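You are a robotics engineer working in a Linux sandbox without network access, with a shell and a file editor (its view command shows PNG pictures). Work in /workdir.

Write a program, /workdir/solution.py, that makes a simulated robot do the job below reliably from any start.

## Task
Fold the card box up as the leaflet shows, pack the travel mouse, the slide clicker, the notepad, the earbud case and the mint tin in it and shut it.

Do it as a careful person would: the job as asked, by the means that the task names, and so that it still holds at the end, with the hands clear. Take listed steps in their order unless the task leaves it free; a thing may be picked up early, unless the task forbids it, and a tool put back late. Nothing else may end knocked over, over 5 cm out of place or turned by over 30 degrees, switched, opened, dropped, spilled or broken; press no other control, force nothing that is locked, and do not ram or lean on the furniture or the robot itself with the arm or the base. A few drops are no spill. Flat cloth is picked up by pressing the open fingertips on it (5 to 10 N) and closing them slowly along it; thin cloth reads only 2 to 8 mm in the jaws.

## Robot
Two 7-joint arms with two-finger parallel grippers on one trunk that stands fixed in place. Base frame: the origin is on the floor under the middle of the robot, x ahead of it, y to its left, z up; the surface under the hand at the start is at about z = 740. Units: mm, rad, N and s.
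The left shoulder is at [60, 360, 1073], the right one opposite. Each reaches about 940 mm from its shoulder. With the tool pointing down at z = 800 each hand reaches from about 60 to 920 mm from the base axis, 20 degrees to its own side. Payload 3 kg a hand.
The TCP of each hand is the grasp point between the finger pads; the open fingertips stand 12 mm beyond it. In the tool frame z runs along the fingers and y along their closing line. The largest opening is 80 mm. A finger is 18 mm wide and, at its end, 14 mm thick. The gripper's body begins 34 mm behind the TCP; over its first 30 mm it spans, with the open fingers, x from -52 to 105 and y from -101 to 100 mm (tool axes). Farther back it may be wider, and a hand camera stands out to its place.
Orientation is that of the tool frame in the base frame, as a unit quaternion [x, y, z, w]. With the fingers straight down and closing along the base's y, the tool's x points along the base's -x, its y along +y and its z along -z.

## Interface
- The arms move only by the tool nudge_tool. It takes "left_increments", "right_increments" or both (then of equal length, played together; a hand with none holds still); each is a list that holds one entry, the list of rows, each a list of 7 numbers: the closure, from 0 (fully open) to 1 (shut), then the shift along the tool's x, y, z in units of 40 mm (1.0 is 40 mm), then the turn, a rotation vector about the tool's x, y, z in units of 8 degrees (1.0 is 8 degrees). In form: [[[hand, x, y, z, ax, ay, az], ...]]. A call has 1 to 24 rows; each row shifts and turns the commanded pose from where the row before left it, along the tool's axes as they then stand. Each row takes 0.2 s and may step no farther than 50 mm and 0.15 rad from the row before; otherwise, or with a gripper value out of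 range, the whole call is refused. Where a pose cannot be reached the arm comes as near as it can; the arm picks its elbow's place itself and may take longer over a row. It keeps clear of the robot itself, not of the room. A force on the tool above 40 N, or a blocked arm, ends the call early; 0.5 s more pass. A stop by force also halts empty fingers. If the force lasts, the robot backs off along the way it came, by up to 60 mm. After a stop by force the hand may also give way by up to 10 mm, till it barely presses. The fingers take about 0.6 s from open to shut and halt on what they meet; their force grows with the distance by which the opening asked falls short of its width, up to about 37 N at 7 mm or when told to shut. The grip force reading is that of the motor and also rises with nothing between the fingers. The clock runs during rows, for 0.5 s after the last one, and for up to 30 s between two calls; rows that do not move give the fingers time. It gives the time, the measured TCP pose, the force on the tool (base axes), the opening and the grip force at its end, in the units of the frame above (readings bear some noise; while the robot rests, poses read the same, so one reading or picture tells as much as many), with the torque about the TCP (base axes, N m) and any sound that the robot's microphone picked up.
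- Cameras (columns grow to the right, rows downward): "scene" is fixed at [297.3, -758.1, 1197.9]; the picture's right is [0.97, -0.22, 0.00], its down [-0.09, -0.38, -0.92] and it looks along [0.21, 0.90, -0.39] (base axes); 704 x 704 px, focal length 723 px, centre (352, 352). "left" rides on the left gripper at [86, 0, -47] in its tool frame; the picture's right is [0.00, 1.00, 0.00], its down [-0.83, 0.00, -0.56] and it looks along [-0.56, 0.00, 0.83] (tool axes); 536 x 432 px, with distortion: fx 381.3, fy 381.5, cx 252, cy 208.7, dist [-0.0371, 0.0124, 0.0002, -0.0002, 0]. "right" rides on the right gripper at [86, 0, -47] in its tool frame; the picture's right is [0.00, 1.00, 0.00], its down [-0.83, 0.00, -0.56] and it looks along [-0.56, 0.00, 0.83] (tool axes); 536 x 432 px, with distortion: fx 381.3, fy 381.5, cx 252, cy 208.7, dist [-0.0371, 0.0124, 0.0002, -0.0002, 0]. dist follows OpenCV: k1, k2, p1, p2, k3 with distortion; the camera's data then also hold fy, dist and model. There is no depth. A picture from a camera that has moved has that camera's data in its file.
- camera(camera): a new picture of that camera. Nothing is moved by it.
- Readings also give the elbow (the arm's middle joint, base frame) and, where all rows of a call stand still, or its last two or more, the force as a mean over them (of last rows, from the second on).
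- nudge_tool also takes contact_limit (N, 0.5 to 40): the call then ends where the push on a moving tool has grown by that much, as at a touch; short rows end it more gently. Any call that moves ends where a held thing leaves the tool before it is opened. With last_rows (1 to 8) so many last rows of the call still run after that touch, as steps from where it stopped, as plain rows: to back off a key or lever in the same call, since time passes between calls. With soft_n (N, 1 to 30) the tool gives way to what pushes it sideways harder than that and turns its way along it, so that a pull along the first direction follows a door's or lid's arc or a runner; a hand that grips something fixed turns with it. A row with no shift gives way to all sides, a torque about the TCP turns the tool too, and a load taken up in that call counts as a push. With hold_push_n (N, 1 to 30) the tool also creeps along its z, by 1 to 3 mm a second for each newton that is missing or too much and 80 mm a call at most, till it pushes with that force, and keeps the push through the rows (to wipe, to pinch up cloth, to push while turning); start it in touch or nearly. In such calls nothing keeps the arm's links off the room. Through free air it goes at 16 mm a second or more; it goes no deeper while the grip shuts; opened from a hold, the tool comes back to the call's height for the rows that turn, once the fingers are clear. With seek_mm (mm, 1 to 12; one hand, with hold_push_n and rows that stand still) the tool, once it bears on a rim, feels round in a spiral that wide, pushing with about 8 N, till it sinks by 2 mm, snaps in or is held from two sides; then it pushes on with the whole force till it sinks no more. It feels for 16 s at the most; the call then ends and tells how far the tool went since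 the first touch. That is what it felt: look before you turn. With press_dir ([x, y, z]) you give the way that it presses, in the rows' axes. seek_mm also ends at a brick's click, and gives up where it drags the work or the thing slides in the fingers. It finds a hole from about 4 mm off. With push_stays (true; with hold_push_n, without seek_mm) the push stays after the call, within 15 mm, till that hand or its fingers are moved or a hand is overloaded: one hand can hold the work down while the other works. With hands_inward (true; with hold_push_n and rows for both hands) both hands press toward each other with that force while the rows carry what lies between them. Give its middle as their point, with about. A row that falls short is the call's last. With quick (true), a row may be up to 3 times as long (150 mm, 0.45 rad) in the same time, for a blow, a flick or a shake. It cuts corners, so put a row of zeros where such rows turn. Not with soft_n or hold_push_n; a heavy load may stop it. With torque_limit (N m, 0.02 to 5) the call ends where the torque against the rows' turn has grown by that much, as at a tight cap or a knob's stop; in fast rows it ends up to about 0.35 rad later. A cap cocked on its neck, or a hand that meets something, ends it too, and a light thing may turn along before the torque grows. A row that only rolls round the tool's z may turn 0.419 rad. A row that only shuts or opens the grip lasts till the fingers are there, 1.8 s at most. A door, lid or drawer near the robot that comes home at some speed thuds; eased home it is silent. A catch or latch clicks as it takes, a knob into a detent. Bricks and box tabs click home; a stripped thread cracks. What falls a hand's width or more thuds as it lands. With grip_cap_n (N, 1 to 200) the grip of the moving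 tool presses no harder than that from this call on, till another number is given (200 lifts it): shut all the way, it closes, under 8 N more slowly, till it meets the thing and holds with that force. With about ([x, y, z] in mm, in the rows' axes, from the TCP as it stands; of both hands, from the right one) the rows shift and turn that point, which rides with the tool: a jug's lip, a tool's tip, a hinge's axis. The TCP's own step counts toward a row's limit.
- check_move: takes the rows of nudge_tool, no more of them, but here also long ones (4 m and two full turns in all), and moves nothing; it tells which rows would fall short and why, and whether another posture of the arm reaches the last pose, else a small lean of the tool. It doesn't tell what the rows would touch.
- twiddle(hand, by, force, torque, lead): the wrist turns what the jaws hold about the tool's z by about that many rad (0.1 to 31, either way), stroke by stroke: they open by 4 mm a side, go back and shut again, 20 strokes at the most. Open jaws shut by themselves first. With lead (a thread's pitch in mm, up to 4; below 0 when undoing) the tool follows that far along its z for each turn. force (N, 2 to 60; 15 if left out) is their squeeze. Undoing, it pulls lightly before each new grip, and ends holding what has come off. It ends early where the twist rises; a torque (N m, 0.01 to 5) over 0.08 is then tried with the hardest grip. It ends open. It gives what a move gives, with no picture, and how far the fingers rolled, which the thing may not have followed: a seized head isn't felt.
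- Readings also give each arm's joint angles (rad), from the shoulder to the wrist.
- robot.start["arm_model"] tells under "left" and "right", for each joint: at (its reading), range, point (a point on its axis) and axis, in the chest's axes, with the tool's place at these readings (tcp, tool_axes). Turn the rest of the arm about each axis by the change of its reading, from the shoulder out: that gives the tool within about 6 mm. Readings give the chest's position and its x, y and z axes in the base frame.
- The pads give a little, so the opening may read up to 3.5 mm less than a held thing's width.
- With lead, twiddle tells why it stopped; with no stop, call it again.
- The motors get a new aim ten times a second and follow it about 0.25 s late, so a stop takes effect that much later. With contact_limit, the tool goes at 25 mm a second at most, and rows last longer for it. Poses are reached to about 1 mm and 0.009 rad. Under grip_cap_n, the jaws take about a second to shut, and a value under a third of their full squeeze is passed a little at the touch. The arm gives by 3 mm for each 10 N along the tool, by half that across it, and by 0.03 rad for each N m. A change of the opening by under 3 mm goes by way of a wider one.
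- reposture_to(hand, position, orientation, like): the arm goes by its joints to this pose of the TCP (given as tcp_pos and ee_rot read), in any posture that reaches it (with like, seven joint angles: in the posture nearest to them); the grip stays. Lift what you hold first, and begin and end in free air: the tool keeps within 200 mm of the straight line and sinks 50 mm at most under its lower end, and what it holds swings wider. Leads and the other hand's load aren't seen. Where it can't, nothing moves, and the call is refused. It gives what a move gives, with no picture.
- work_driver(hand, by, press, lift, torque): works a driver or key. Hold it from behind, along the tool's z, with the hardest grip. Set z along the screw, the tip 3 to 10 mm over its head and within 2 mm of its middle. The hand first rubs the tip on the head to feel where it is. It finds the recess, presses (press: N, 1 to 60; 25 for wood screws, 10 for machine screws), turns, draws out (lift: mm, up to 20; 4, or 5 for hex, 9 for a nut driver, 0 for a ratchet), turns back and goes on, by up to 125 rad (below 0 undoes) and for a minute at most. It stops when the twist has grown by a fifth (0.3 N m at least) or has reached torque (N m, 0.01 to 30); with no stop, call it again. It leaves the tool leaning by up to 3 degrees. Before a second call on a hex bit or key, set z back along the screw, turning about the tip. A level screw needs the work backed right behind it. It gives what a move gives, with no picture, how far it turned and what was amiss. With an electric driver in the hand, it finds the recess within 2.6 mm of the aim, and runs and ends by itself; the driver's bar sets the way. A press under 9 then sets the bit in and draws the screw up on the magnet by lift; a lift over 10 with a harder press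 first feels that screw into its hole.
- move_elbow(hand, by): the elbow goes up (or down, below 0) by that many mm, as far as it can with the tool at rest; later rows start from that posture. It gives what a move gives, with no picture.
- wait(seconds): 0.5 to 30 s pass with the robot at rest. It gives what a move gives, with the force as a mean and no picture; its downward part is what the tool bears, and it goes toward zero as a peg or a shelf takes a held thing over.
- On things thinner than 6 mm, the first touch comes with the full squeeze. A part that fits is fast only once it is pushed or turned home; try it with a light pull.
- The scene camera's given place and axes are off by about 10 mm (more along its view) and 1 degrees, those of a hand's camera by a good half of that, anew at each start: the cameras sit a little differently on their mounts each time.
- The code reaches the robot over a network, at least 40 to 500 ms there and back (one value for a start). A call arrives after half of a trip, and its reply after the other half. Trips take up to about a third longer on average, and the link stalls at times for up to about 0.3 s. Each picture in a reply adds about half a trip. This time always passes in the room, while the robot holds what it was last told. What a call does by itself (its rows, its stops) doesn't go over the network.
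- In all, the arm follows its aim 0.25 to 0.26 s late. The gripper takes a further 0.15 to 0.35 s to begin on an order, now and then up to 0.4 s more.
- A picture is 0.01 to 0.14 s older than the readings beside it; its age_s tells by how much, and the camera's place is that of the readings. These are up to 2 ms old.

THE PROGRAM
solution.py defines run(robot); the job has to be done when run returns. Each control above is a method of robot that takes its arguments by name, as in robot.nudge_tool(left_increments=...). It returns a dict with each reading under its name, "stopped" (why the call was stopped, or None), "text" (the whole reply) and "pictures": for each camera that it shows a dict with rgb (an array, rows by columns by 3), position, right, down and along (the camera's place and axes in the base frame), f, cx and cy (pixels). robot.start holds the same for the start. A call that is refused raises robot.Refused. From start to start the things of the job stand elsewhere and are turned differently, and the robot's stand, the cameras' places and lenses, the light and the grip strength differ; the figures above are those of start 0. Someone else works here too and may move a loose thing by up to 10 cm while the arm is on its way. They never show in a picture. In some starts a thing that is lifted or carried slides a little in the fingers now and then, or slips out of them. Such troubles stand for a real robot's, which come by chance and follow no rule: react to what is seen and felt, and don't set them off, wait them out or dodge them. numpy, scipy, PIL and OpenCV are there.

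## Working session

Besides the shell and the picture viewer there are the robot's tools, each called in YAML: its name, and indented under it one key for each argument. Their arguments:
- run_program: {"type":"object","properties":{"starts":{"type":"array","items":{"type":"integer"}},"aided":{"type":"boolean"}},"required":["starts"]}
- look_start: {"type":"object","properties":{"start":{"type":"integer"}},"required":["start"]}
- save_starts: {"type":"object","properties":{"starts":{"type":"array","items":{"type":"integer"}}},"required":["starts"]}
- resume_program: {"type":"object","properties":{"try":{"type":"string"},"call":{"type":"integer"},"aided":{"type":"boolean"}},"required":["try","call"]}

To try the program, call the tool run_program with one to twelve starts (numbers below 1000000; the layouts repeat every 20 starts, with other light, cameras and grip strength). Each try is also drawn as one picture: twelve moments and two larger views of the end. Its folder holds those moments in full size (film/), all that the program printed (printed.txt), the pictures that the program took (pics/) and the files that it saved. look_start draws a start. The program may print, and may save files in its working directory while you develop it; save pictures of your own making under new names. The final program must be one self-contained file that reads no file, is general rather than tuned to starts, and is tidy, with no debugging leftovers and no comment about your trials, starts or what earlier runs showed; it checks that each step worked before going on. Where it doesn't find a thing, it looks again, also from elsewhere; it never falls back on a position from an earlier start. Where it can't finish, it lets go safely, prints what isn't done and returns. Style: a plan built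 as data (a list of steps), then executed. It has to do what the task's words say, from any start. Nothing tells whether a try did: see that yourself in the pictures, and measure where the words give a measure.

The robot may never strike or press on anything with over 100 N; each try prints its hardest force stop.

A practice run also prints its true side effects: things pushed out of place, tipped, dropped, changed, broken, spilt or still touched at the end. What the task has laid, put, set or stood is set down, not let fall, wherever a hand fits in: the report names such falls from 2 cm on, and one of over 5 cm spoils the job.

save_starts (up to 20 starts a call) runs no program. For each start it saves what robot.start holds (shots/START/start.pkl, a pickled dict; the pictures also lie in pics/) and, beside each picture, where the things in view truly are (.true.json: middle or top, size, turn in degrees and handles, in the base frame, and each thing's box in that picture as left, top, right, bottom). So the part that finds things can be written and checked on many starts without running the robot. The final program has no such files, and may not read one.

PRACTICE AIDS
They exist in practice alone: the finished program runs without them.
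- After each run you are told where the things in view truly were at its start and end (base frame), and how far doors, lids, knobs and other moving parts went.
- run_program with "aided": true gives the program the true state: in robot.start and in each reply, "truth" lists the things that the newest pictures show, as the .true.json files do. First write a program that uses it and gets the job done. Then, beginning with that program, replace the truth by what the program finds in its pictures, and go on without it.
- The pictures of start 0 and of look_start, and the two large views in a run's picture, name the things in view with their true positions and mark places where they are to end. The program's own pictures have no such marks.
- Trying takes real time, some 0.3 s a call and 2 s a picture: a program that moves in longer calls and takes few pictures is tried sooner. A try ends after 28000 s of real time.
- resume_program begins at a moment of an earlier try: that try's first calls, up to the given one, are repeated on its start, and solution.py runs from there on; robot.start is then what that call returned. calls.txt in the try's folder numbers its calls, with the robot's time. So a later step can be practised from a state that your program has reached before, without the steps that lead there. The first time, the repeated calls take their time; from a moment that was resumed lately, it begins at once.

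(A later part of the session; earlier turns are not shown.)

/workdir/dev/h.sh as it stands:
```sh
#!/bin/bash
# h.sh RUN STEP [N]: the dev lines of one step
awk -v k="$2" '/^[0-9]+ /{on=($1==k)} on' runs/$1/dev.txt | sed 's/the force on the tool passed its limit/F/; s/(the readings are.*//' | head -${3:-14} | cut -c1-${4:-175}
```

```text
truly, at the end (base frame, mm): card box middle [512.0, 167.0, 741.0], turned 0.0 degrees; blue bag roll middle [505.0, -275.0, 822.0], turned -90.0 degrees; black bag roll middle [600.0, -275.0, 822.0], turned -90.0 degrees; rod middle [600.0, -363.0, 760.0], turned -90.0 degrees; rod middle [600.0, -403.0, 760.0], turned -90.0 degrees; green bag roll middle [695.0, -275.0, 822.0], turned -90.0 degrees; rod rest middle [600.0, -405.0, 751.0], turned 0.0 degrees; rod middle [600.0, -443.0, 760.0], turned -90.0 degrees; card box back wall middle [512.0, 250.0, 766.0], turned to 87.4 degrees (shut 90.0, open 0.0); card box lid middle [512.0, 174.0, 791.0], turned to 92.2 degrees (shut 90.0, open 0.0); card box left lid wing middle [422.0, 171.0, 772.0], turned to 94.1 degrees (shut 90.0, open 0.0); card box left side middle [415.0, 167.0, 766.0], turned to 89.2 degrees (shut 90.0, open 0.0); card box wall top middle [512.0, 89.0, 791.0], turned to 88.9 degrees (shut 90.0, open 0.0)
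truly, parts that move: card box left front ear turns from 90 (shut) to 0 (open) degrees: -0 at the start, -5.9 to 148.5 on the way, 89.6 at the end; card box front wall turns from 90 (shut) to 0 (open) degrees: -0 at the start, -0.4 to 91.7 on the way, 89.5 at the end; card box wall top turns from 90 (shut) to 0 (open) degrees: -0 at the start, -0.1 to 88.9 on the way, 88.9 at the end; card box left side turns from 90 (shut) to 0 (open) degrees: 0 at the start, 0 to 138.6 on the way, 89.2 at the end; card box inner wall turns from 90 (shut) to 0 (open) degrees: -0 at the start, -0 to 122.2 on the way, 91.6 at the end; card box right front ear turns from 90 (shut) to 0 (open) degrees: -0 at the start, -17.1 to 149.6 on the way, 89.6 at the end; card box left back ear turns from 90 (shut) to 0 (open) degrees: 0 at the start, -0.7 to 147.4 on the way, 89.4 at the end; card box back wall turns from 90 (shut) to 0 (open) degrees: -0 at the start, -1.7 to 90.5 on the way, 87.4 at the end
UNDONE [] step 23 hitches [1, 14, 18, 18, 19]

start 52: the program ran to its end; ended at 1216 s after 600 calls; force stops 0; side effects: none; picture: runs/080_start52/film.png
truly, at the start (base frame, mm): card box middle [441.0, 241.0, 741.0], turned 15.0 degrees; travel mouse middle [337.0, -82.0, 754.0], turned -136.0 degrees; card box inside top [441.0, 243.0, 743.0], turned 15.0 degrees; slide clicker middle [501.0, -197.0, 749.0], turned -113.0 degrees; notepad middle [504.0, 13.0, 750.0], turned 161.0 degrees; earbud case middle [408.0, 13.0, 751.0], turned 2.0 degrees; mint tin middle [294.0, 25.0, 749.0], turned -91.0 degrees; green bag roll middle [545.0, -275.0, 822.0], turned -90.0 degrees; black bag roll middle [450.0, -275.0, 822.0], turned -90.0 degrees; box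 leaflet middle [719.0, 137.0, 873.0], turned -97.0 degrees; card box right side middle [559.0, 272.0, 741.0], turned to 0.0 degrees (shut 90.0, open 0.0); blue bag roll middle [355.0, -275.0, 822.0], turned -90.0 degrees; card box right front ear middle [586.0, 168.0, 741.0], turned to -0.0 degrees (shut 90.0, open 0.0); card box right back ear middle [531.0, 374.0, 741.0], turned to 0.0 degrees (shut 90.0, open 0.0); rod middle [450.0, -364.0, 760.0], turned -90.0 degrees; card box front wall middle [468.0, 138.0, 741.0], turned to -0.0 degrees (shut 90.0, open 0.0)
truly, at the end (base frame, mm): card box middle [402.0, 197.0, 741.0], turned -2.0 degrees; blue bag roll middle [355.0, -275.0, 822.0], turned -90.0 degrees; black bag roll middle [450.0, -275.0, 822.0], turned -90.0 degrees; green bag roll middle [545.0, -275.0, 822.0], turned -90.0 degrees; rod middle [450.0, -364.0, 760.0], turned -90.0 degrees; rod middle [450.0, -404.0, 760.0], turned -90.0 degrees; rod rest middle [450.0, -405.0, 751.0], turned 0.0 degrees; rod middle [450.0, -444.0, 760.0], turned -90.0 degrees; card box back wall middle [405.0, 279.0, 766.0], turned to 87.8 degrees (shut 90.0, open 0.0); card box lid middle [403.0, 204.0, 790.0], turned to 92.3 degrees (shut 90.0, open 0.0); card box left lid wing middle [310.0, 204.0, 772.0], turned to 87.7 degrees (shut 90.0, open 0.0); card box right side middle [499.0, 193.0, 766.0], turned to 89.2 degrees (shut 90.0, open 0.0); card box left side middle [306.0, 200.0, 766.0], turned to 89.2 degrees (shut 90.0, open 0.0); dispenser base middle [460.0, -620.0, 752.0], turned -90.0 degrees
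truly, parts that move: card box right side turns from 90 (shut) to 0 (open) degrees: 0 at the start, 0 to 147.1 on the way, 89.2 at the end; card box right front ear turns from 90 (shut) to 0 (open) degrees: -0 at the start, -25.2 to 149.2 on the way, 89.6 at the end; card box right back ear turns from 90 (shut) to 0 (open) degrees: 0 at the start, -25.5 to 146.9 on the way, 89.4 at the end; card box front wall turns from 90 (shut) to 0 (open) degrees: -0 at the start, -0.6 to 90.8 on the way, 89.5 at the end; card box back wall turns from 90 (shut) to 0 (open) degrees: -0 at the start, -0.8 to 90.5 on the way, 87.8 at the end; card box left side turns from 90 (shut) to 0 (open) degrees: 0 at the start, 0 to 145.1 on the way, 89.2 at the end; card box left back ear turns from 90 (shut) to 0 (open) degrees: 0 at the start, -6.7 to 148.3 on the way, 89.4 at the end; card box left lid wing turns from 90 (shut) to 0 (open) degrees: 0 at the start, 0 to 149.7 on the way, 87.7 at the end
UNDONE [] step 23 hitches [9]

start 39: the program ran to its end; ended at 1269 s after 607 calls; force stops 5, the hardest at 43 N; side effects: none; picture: runs/080_start39/film.png
truly, at the start (base frame, mm): card box middle [559.0, 243.0, 741.0], turned 26.0 degrees; travel mouse middle [569.0, -60.0, 754.0], turned 80.0 degrees; card box inside top [558.0, 245.0, 743.0], turned 26.0 degrees; slide clicker middle [474.0, -163.0, 749.0], turned -38.0 degrees; notepad middle [668.0, -252.0, 750.0], turned 77.0 degrees; earbud case middle [718.0, -104.0, 751.0], turned -127.0 degrees; mint tin middle [622.0, -161.0, 749.0], turned -145.0 degrees; blue bag roll middle [505.0, -325.0, 822.0], turned -90.0 degrees; black bag roll middle [600.0, -325.0, 822.0], turned -90.0 degrees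; box leaflet middle [864.0, 249.0, 873.0], turned -85.0 degrees; card box right front ear middle [715.0, 200.0, 741.0], turned to -0.0 degrees (shut 90.0, open 0.0); card box right side middle [668.0, 297.0, 741.0], turned to 0.0 degrees (shut 90.0, open 0.0); card box front wall middle [606.0, 148.0, 741.0], turned to -0.0 degrees (shut 90.0, open 0.0); card box wall top middle [618.0, 123.0, 741.0], turned to -0.0 degrees (shut 90.0, open 0.0); card box inner wall middle [630.0, 98.0, 741.0], turned to 0.0 degrees (shut 90.0, open 0.0); green bag roll middle [695.0, -325.0, 822.0], turned -90.0 degrees
truly, at the end (base frame, mm): card box middle [511.0, 112.0, 741.0], turned 0.0 degrees; blue bag roll middle [505.0, -325.0, 822.0], turned -90.0 degrees; black bag roll middle [600.0, -325.0, 822.0], turned -90.0 degrees; rod middle [600.0, -413.0, 760.0], turned -90.0 degrees; green bag roll middle [695.0, -325.0, 822.0], turned -90.0 degrees; rod middle [600.0, -453.0, 760.0], turned -90.0 degrees; rod rest middle [600.0, -455.0, 751.0], turned 0.0 degrees; rod middle [600.0, -493.0, 760.0], turned -90.0 degrees; card box wall top middle [511.0, 34.0, 791.0], turned to 89.3 degrees (shut 90.0, open 0.0); card box front wall middle [511.0, 31.0, 766.0], turned to 89.5 degrees (shut 90.0, open 0.0); card box inner wall middle [511.0, 37.0, 766.0], turned to 91.2 degrees (shut 90.0, open 0.0); card box back wall middle [510.0, 195.0, 766.0], turned to 87.4 degrees (shut 90.0, open 0.0)
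truly, parts that move: card box right front ear turns from 90 (shut) to 0 (open) degrees: -0 at the start, -20.2 to 147.4 on the way, 89.6 at the end; card box right side turns from 90 (shut) to 0 (open) degrees: 0 at the start, 0 to 145.2 on the way, 89.2 at the end; card box front wall turns from 90 (shut) to 0 (open) degrees: -0 at the start, -1 to 97.9 on the way, 89.5 at the end; card box wall top turns from 90 (shut) to 0 (open) degrees: -0 at the start, -0.2 to 89.3 on the way, 89.3 at the end; card box inner wall turns from 90 (shut) to 0 (open) degrees: 0 at the start, 0 to 123.7 on the way, 91.2 at the end; card box right back ear turns from 90 (shut) to 0 (open) degrees: 0 at the start, -20.5 to 148.7 on the way, 89.4 at the end; card box left side turns from 90 (shut) to 0 (open) degrees: 0 at the start, 0 to 144.8 on the way, 89.2 at the end; card box left back ear turns from 90 (shut) to 0 (open) degrees: 0 at the start, -5.7 to 148.6 on the way, 89.4 at the end
UNDONE [] step 23 hitches [10, 10, 14]
```

```bash
cd /workdir; echo == 36; dev/h.sh 080_start36 18 20 200;  dev/h.sh 080_start36 19 50 200; echo == 26; dev/h.sh 080_start26 17 20 200; dev/h.sh 080_start26 18 45 200
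```

```text
== 36
18 pack the slide clicker call 425 t=969 box [412 -14   0]
  thing#38 slide clicker  0.76 moved [-0.2  0.5 -0.7] err [-2.1 -0.1] tilt 0 z 749.0
   ! 431 pick_up:1495 row 5 (right hand): the held thing left the tool; the commanded 
HITCH 432 [('pack', 1573), ('pick_up', 1496), ('check_grip', 1503)]
    . 432  box -0,2,1,0,0  R(99,-265,84 F0,-0,-2 g0)
pack the slide clicker: the slide clicker is not in the jaws
  see#39  0.96 moved [0 1 0] | 
18 pack the slide clicker call 438 t=995 box [412 -13   0]
  thing#40 slide clicker  0.90 moved [-0.4  1.6  0.8] err [-1.4  0.2] tilt 0 z 749.0
  see#41  0.95 moved [ 0 -1  0] | bw38
  thing#41 slide clicker  0.93 moved [3.5 0.4 0. ] err [-1.  -0.4] tilt 0 z 752.0 in box [-18.1  57.1]
  see#42  0.95 moved [ 0 -1  0] ERR [-0.2 -2.1 -0.3] | 
  thing#42 slide clicker  0.87 moved [-1.1  0.5 -0.8] err [-1.  -0.8] tilt 0 z 752.0 in box [-32.1  58.1]
19 pack the notepad call 460 t=1043 box [412 -14   0]
  thing#43 notepad  1.00 moved [-0.6 -0.   0. ] err [-1.  -0.9] tilt 0 z 750.0
HITCH 464 [('pack', 1573), ('pick_up', 1492)]
    . 464  box 0,2,1,0,0  R(56,-374,32 F-1,-0,1 g70)
pack the notepad: the hand has met something on its way to the notepad
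  see#44  0.97 moved [0 1 0] | 
19 pack the notepad call 469 t=1062 box [412 -13   0]
  thing#45 notepad  0.86 moved [-69.6 -15.9  92.5] err [-1.5 -0.8] tilt 0 z 750.0
HITCH 472 [('pack', 1573), ('pick_up', 1478), ('draw_clear', 1781)]
    . 472  box -0,1,1,0,0  R(53,-376,87 F-1,1,1 g70)
pack the notepad: the hand cannot get at the notepad
  see#46  0.95 moved [0 0 0] | 
19 pack the notepad call 477 t=1081 box [412 -13   0]
HITCH 478 [('pack', 1573), ('pick_up', 1478), ('draw_clear', 1781)]
    . 478  box -0,1,1,0,0 
pack the notepad: the hand cannot get at the notepad
  see#47  0.94 moved [0 0 0] | 
19 pack the notepad call 481 t=1090 box [412 -13   0]
HITCH 482 [('pack', 1573), ('pick_up', 1478), ('draw_clear', 1781)]
    . 482  box -0,1,1,0,0 
pack the notepad: the hand cannot get at the notepad
  see#48  0.95 moved [0 0 0] | 
19 pack the notepad call 485 t=1100 box [412 -13   0]
HITCH 486 [('pack', 1573), ('pick_up', 1478), ('draw_clear', 1781)]
    . 486  box -0,1,1,0,0 
pack the notepad: the hand cannot get at the notepad
UNDONE ['pack the notepad']
end t=1103 real 844 table 740.1 FW90 wt82 iw97 bw38 lf48 ns89 nfe90 nbe85 nw89 fs89 ffe90 fbe85 fw90
== 26
17 pack the travel mouse call 501 t=1022 box [397 133   1]
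  thing#53 travel mouse  0.78 moved [-2.2 -1.9  0.8] err [-1.8 -0.5] tilt 0 z 754.0
   ! 509 pick_up:1495 row 5 (right hand): the held thing left the tool; the commanded 
HITCH 510 [('pack', 1573), ('pick_up', 1496), ('check_grip', 1503)]
    . 510  box -0,1,1,-1,0  R(137,-328,84 F1,-1,-0 g0)
pack the travel mouse: the travel mouse is not in the jaws
  see#54  0.98 moved [0 0 0] | 
17 pack the travel mouse call 515 t=1044 box [397 133   1]
  thing#55 travel mouse  0.83 moved [-0.3 15.2  1.1] err [-1.8 -1.4] tilt 0 z 754.0
  thing#56 travel mouse  0.85 moved [-0.2  0.  -1.2] err [-2.  -1.4] tilt 0 z 754.0
  see#57  0.98 moved [1 0 0] | 
  thing#57 travel mouse  1.00 moved [ 3.2  0.9 -0.7] err [1.4 0.2] tilt 0 z 757.0 in box [-32.8 -15. ]
  see#58  0.99 moved [0 0 0] | 
  thing#58 travel mouse  0.98 moved [0.4 0.8 0. ] err [1.7 0.6] tilt 0 z 757.0 in box [-56.4 -14.4]
18 pack the slide clicker call 541 t=1087 box [398 133   1]
  drawn clear slide clicker [22.5 39. ]
  thing#59 slide clicker  0.83 moved [ 2.3 -0.4 -0. ] err [1.3 1.1] tilt 0 z 749.0
HITCH 552 [('pack', 1573), ('pick_up', 1492)]
    . 552  box -1,1,1,-1,0  R(-4,-315,31 F-0,-0,2 g52)
pack the slide clicker: the hand has met something on its way to the slide clicker
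  see#60  0.99 moved [-1  0  0] | 
18 pack the slide clicker call 558 t=1121 box [397 133   1]
  thing#61 slide clicker  0.78 moved [0.7 0.8 0.2] err [2.  1.9] tilt 0 z 749.0
HITCH 564 [('pack', 1573), ('pick_up', 1492)]
    . 564  box -0,1,1,-1,0  R(-1,-313,31 F1,-0,1 g52)
pack the slide clicker: the hand has met something on its way to the slide clicker
  see#62  0.99 moved [0 0 0] | 
18 pack the slide clicker call 569 t=1141 box [397 132   1]
  thing#63 slide clicker  0.82 moved [-0.3 -0.4 -0.1] err [2.7 1.5] tilt 0 z 749.0
HITCH 575 [('pack', 1573), ('pick_up', 1492)]
    . 575  box 0,2,1,-1,0  R(-2,-314,31 F1,0,1 g52)
pack the slide clicker: the hand has met something on its way to the slide clicker
  see#64  0.99 moved [0 0 0] | 
18 pack the slide clicker call 580 t=1163 box [397 133   1]
  thing#65 slide clicker  0.80 moved [-0.2  0.3  0.1] err [2.5 1.8] tilt 0 z 749.0
HITCH 586 [('pack', 1573), ('pick_up', 1492)]
    . 586  box 0,1,1,-1,0  R(-5,-310,31 F0,-0,2 g52)
pack the slide clicker: the hand has met something on its way to the slide clicker
  see#66  0.99 moved [0 0 0] | 
18 pack the slide clicker call 591 t=1183 box [397 133   1]
  thing#67 slide clicker  0.83 moved [-0.  -0.2  0.2] err [2.4 1.6] tilt 0 z 749.0
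HITCH 597 [('pack', 1573), ('pick_up', 1492)]
    . 597  box 0,1,1,-1,0  R(-3,-311,31 F-0,1,0 g52)
pack the slide clicker: the hand has met something on its way to the slide clicker
UNDONE ['pack the slide clicker']
end t=1199 real 954 table 740.1 FW89 wt83 iw96 bw43 lf48 ns89 nfe90 nbe85 nw94 fs89 ffe90 fbe85 fw90
```

```bash
cd /workdir; for s in 33 21 29; do echo == $s; dev/h.sh 080_start$s 22 60 200 | grep see; dev/h.sh 080_start$s 23 10 200; done; for s in 33 31 34 25 29 30 21 42 52 39; do echo == $s; grep -E "shut_lid" runs/080_start$s/dev.txt | sed 's/shut_lid:[0-9]*//' | awk '{printf "%s %s | ", $3,$5} END{print ""}'; done
```

```text
== 33
  see#51  0.95 0.80 0.95 0.63 0.50 0.76 0.76 moved [-1  1  0] bw=35 (37) | 
  see#52  0.93 0.53 0.60 0.42 0.42 0.94 0.93 moved [-3  3 -1] ERR [-0.5  3.4 -0.5] l=89 (90) | 
  see#53  0.98 0.69 0.52 0.54 0.47 0.98 0.98 moved [ 1 -1  0] ERR [ 0.5  2.3 -0.3] l=92 (90) | 
  see#62  0.96 0.53 0.62 0.46 0.47 0.96 0.96 moved [0 0 0] ERR [ 5.2  6.5 -0.1] bw=110 (87) | 
  see#63  0.97 0.57 0.65 0.48 0.48 0.98 0.97 moved [-2  2 -2] ERR [-0.1  2.6  0.2] l=89 (92) | 
  see#64  0.96 0.70 0.59 0.53 0.48 0.95 0.97 moved [0 0 0] ERR [0.3 2.6 0.2] l=93 (92) | 
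23 press the lid and the front home call 548 t=1128 box [458  43  -2]
  see#54  0.97 0.55 0.63 0.45 0.44 0.95 0.96 moved [4 1 0] ERR [ 3.   3.9 -0.4] l=87 (93) | wt89 iw91 l93 lf86
  see#55  0.94 0.68 0.67 0.54 0.46 0.95 0.95 moved [ 1 -2  0] ERR [ 3.7  2.3 -0.4] l=84 (93) | 
HITCH 569 []
    . 569  s0 crease(-69,51) tip(-72,10) box -3,-4,1,0,0 
press the lid and the front home: the lid stands at only 84 degrees
  see#56  0.83 0.53 0.63 0.46 0.45 0.96 0.96 moved [ 1 -1  0] ERR [ 3.9  3.2 -0.4] l=89 (93) | 
  see#57  0.93 0.65 0.50 0.51 0.47 0.93 0.92 moved [ 0 -1  0] ERR [ 4.4  2.6 -0.3] l=79 (93) | 
23 press the lid and the front home call 575 t=1197 box [464  44  -1]
  see#58  0.96 0.55 0.63 0.41 0.45 0.95 0.96 moved [3 5 0] ERR [ 4.9  6.8 -0.1] l=70 (93) | 
== 21
  see#47  0.96 0.63 0.96 0.48 0.59 0.76 0.76 moved [1 1 0] bw=33 (36) | 
  see#48  0.97 0.57 0.57 0.48 0.48 0.98 0.97 moved [ 1  3 -1] ERR [-0.4  3.1  0.1] l=90 (91) | 
  see#49  0.93 0.67 0.48 0.49 0.47 0.93 0.92 moved [1 0 0] ERR [0.8 3.3 0.2] l=93 (91) | 
23 press the lid and the front home call 517 t=1050 box [415  11  -2]
  see#50  0.97 0.57 0.65 0.46 0.49 0.98 0.98 moved [4 1 0] ERR [3.5 3.7 0.1] l=88 (93) | wt89 iw91 l93 lf86
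  see#51  0.90 0.62 0.61 0.60 0.49 0.91 0.91 moved [ 0 -1  0] ERR [4.  2.8 0. ] l=83 (93) | 
HITCH 537 []
    . 537  s0 crease(-69,51) tip(-72,10) box -3,-4,1,-0,0 
press the lid and the front home: the lid stands at only 83 degrees
  see#52  0.80 0.53 0.63 0.45 0.59 0.95 0.96 moved [1 0 0] ERR [4.5 3.7 0.2] l=89 (93) | 
  see#53  0.92 0.63 0.65 0.49 0.45 0.93 0.91 moved [ 0 -1  0] ERR [4.7 2.8 0. ] l=80 (93) | 
23 press the lid and the front home call 543 t=1118 box [420  12  -2]
  see#54  0.95 0.55 0.63 0.47 0.59 0.96 0.96 moved [2 4 0] ERR [5.7 6.3 0.3] l=69 (93) | 
== 29
  see#66  0.93 0.61 0.93 0.49 0.53 0.78 0.78 moved [ 0 -2  0] bw=37 (36) | 
  see#67  0.97 0.56 0.65 0.46 0.44 0.96 0.97 moved [0 2 0] ERR [ 0.4  3.1 -0.5] l=90 (91) | 
  see#68  0.93 0.67 0.65 0.53 0.49 0.93 0.94 moved [ 1 -1  0] l=95 (91) | 
23 press the lid and the front home call 607 t=1265 box [462 132  -1]
  see#69  0.97 0.56 0.64 0.48 0.41 0.97 0.97 moved [4 1 0] ERR [ 4.3  2.8 -0.6] l=88 (92) | wt89 iw92 lf86
  see#70  0.91 0.65 0.66 0.50 0.51 0.92 0.92 moved [ 0 -2  0] ERR [ 4.4  0.6 -0.7] l=83 (92) | 
HITCH 630 []
    . 630  s0 crease(-69,52) tip(-72,11) box -4,-3,1,1,0 
press the lid and the front home: the lid stands at only 83 degrees
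  see#71  0.90 0.54 0.62 0.45 0.46 0.96 0.96 moved [1 0 0] ERR [ 5.   2.7 -0.4] l=89 (92) | 
  see#72  0.90 0.61 0.63 0.49 0.63 0.91 0.91 moved [-1 -2  0] ERR [ 4.4  1.1 -0.7] l=83 (92) | 
23 press the lid and the front home call 637 t=1338 box [467 133   0]
  see#73  0.92 0.54 0.62 0.39 0.40 0.95 0.95 moved [1 0 0] ERR [ 5.   2.9 -0.4] l=89 (93) | 
== 33
s23 tip(-97,93) | s23 tip(-97,92) | s23 tip(-90,83) | s23 tip(-81,75) | s22 tip(-74,70) | s22 tip(-68,69) | s20 tip(-69,62) | s18 tip(-70,57) | s15 tip(-72,50) | s15 tip(-72,50) | s15 tip(-72,50) | s11 tip(-72,38) | s6 tip(-72,26) | s3 tip(-71,18) | s3 tip(-71,17) | s0 tip(-72,10) | s0 tip(-72,10) | s0 tip(-72,10) | s0 tip(-72,10) | s0 tip(-72,10) | s0 tip(-72,10) | s-0 tip(-72,9) | s0 tip(-72,10) | s-0 tip(-72,9) | s0 tip(-72,10) | s-0 tip(-72,9) | s-0 tip(-72,9) | s-0 tip(-72,9) | s-0 tip(-70,9) | 
== 31
s22 tip(-97,91) | s22 tip(-97,91) | s23 tip(-91,83) | s22 tip(-83,75) | s22 tip(-73,68) | s22 tip(-68,68) | s20 tip(-68,61) | s17 tip(-69,54) | s14 tip(-70,48) | s14 tip(-72,46) | s13 tip(-72,45) | s9 tip(-72,34) | s5 tip(-71,24) | s2 tip(-71,16) | s2 tip(-71,16) | 
== 34
s22 tip(-97,91) | s22 tip(-97,91) | s22 tip(-90,81) | s22 tip(-82,74) | s22 tip(-72,67) | s22 tip(-67,67) | s20 tip(-67,61) | s17 tip(-68,54) | s15 tip(-68,48) | s14 tip(-72,46) | s14 tip(-72,46) | s9 tip(-72,35) | s5 tip(-71,23) | s2 tip(-71,16) | s2 tip(-71,15) | 
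== 25
s21 tip(-98,87) | s21 tip(-98,87) | s21 tip(-93,80) | s21 tip(-85,72) | s20 tip(-76,65) | s21 tip(-71,65) | s18 tip(-71,59) | s16 tip(-72,51) | s13 tip(-72,44) | s12 tip(-72,42) | s11 tip(-72,39) | s11 tip(-72,39) | s11 tip(-72,38) | s11 tip(-72,39) | 
== 29
s21 tip(-98,87) | s21 tip(-98,87) | s21 tip(-92,79) | s21 tip(-84,73) | s20 tip(-75,64) | s21 tip(-68,64) | s19 tip(-68,59) | s16 tip(-70,52) | s13 tip(-72,45) | s12 tip(-72,42) | s12 tip(-72,42) | s9 tip(-72,33) | s5 tip(-71,22) | s1 tip(-71,13) | s1 tip(-71,13) | 
== 30
s22 tip(-97,89) | s22 tip(-97,89) | s22 tip(-91,81) | s22 tip(-83,74) | s21 tip(-74,66) | s21 tip(-68,66) | s19 tip(-68,61) | s17 tip(-69,53) | s14 tip(-71,47) | s13 tip(-72,44) | s13 tip(-72,44) | s9 tip(-72,34) | s5 tip(-71,23) | s2 tip(-71,14) | s2 tip(-71,14) | 
== 21
s21 tip(-97,86) | s21 tip(-97,86) | s21 tip(-92,80) | s21 tip(-83,72) | s19 tip(-75,63) | s20 tip(-68,63) | s18 tip(-69,57) | s15 tip(-69,51) | s13 tip(-72,44) | s12 tip(-72,42) | s12 tip(-72,42) | s8 tip(-72,32) | s4 tip(-71,20) | s1 tip(-71,13) | s1 tip(-71,13) | 
== 42
s22 tip(-97,91) | s22 tip(-97,91) | s23 tip(-91,83) | s23 tip(-83,75) | s22 tip(-75,68) | s22 tip(-69,67) | s20 tip(-69,62) | s16 tip(-70,53) | s14 tip(-72,48) | s14 tip(-72,46) | s13 tip(-72,45) | s10 tip(-72,35) | s6 tip(-71,24) | s3 tip(-71,17) | s2 tip(-71,16) | 
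== 52
s22 tip(-97,89) | s22 tip(-97,89) | s22 tip(-91,81) | s22 tip(-83,74) | s21 tip(-75,67) | s21 tip(-69,66) | s19 tip(-69,61) | s17 tip(-69,53) | s14 tip(-72,46) | s13 tip(-72,43) | s12 tip(-72,43) | s8 tip(-72,31) | s4 tip(-71,20) | s0 tip(-69,11) | s0 tip(-68,11) | 
== 39
s21 tip(-98,88) | s21 tip(-98,88) | s22 tip(-92,80) | s22 tip(-84,74) | s21 tip(-74,65) | s21 tip(-67,65) | s19 tip(-67,60) | s16 tip(-69,53) | s15 tip(-69,48) | s13 tip(-72,45) | s13 tip(-72,44) | s9 tip(-72,34) | s5 tip(-71,22) | s2 tip(-71,14) | s2 tip(-71,14) | 
```

```bash
cd /workdir; wc -l src/*.py; ls runs | tail -20; cat src/f_plan.py
```

```text
  279 src/a_base.py
  426 src/b_sight.py
  193 src/c_job.py
  469 src/d_fold.py
  233 src/e_pack.py
  100 src/f_plan.py
 1700 total
074_start4
074_start7
074_start8
075_start15
076_start7
077_start7
078_start7
079_start15
080_start21
080_start25
080_start26
080_start29
080_start30
080_start31
080_start33
080_start34
080_start36
080_start39
080_start42
080_start52


# ---------------------------------------------------------------- the plan

# A step is done when its action has run and its panel, if it names one, is seen folded beyond the least angle.
Step = namedtuple('Step', 'title action arguments panel least', defaults=((), None, None))
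LID, FRONT, WALL_TOP = (245,), (-165,), (-78.5, 52.5, 26)       # where a hand holds the box down
TRIES = 5

PLAN = [
    Step('look over the table', survey),
    Step('raise the near side', lift_near_side, (), 'near side', 30),
    Step('set the near side square', set_square, ('near side', 'right', LID), 'near side', 79),
    Step('raise the far side', lift_far_side, (), 'far side', 30),
    Step('set the far side square', set_square, ('far side', 'left', FRONT), 'far side', 79),
    Step('turn the far back ear in', turn_ear, ('far back ear', 'left', FRONT), 'far back ear', 70),
    Step('turn the far front ear in', turn_ear, ('far front ear', 'right', LID), 'far front ear', 70),
    Step('turn the near front ear in', turn_ear, ('near front ear', 'right', LID), 'near front ear', 70),
    Step('turn the near back ear in', turn_ear, ('near back ear', 'left', FRONT), 'near back ear', 70),
    Step('raise the front wall', lift_front, (), 'front wall', 30),
    Step('roll the inner wall in', roll_front, (), 'front wall', 82),
    Step('raise the far wing', lift_lid_flap, ('far wing',), 'far wing', 30),
    Step('set the far wing square', set_square, ('far wing', 'left', WALL_TOP), 'far wing', 88),
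    Step('raise the near wing', lift_lid_flap, ('near wing',), 'near wing', 30),
    Step('set the near wing square', set_square, ('near wing', 'left', WALL_TOP), 'near wing', 88),
    Step('raise the flap of the lid', lift_lid_flap, ('lid flap',), 'lid flap', 30),
    Step('raise the back wall', lift_back, (), 'back wall', 25),
    Step('pack the travel mouse', pack, ('travel mouse', (-35, -16), 90, (-22, 0))),
    Step('pack the slide clicker', pack, ('slide clicker', (-22, 56), 0, (-9, 0))),
    Step('pack the notepad', pack, ('notepad', (57, 0), 0, (0, 49))),
    Step('pack the earbud case', pack, ('earbud case', (55, -19), 0)),
    Step('pack the mint tin', pack, ('mint tin', (-1, -11), 0)),
    Step('shut the lid', shut_lid, (), 'lid', 74),
    Step('press the lid and the front home', press_shut, (), 'lid', 85),
]


def clear_hands(job):
    """Set down whatever a hand holds, open it and take it away."""
    for arm in (job.right, job.left):
        arm.sync()
        if arm.aim.gap == 0 and arm.gap > 1.2:
            with suppress(Hitch):
                arm.shift(UP * min(job.table + GRIP_HEIGHT - 4 - arm.pos[2], 0), step=4, contact_limit=4)
            with suppress(Hitch):
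                arm.grip(min(arm.gap + (8 if arm.gap > 20 else 30), OPEN), rest=1, grip_cap_n=200)
    for arm in (job.right, job.left):
        if arm.pos[2] < HIGH - 20:
            with suppress(Hitch):
                arm.shift(-arm.aim.R[:, 2] * 50, step=10)
    for arm in (job.right, job.left):
        with suppress(Hitch):
            job.park(arm)


def attempt(job, step):
    """Carry out a step and check it; raises Hitch if it has not worked."""
    step.action(job, *step.arguments)
    if step.panel:
        job.see_box(step.panel)
        if job.box[step.panel] < step.least:
            raise Hitch(f'the {step.panel} stands at only {job.box[step.panel]:.0f} degrees')


def step_after_hitch(job, index):
    """Let go, see how things stand, and tell with which step to go on."""
    clear_hands(job)
    step = PLAN[index]
    if index == 0:
        return index
    job.see_box(step.panel)
    for k, other in enumerate(PLAN[:index + 1]):
        if step.panel and other.panel == step.panel and job.box[step.panel] < other.least:
            return k
    return index + (step.panel is not None)


def execute(job, index=0):
    """Work through the plan; returns the steps that are not done."""
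    hitches, failed = [0] * len(PLAN), False
    while index < len(PLAN) and hitches[index] < TRIES:
        try:
            if failed:
                index, failed = step_after_hitch(job, index), False
            else:
                job.hitches = hitches[index]
                attempt(job, PLAN[index])
                index += 1
        except Exception as hitch:
            print(f'{PLAN[index].title}: {hitch}')
            hitches[index] += 1
            failed = True
    return PLAN[index:]


def run(robot):
    job = Job(robot)
    undone = execute(job)
    clear_hands(job)
    print('Not done: ' + '; '.join(step.title for step in undone) if undone else 'The box is packed and shut.')
```

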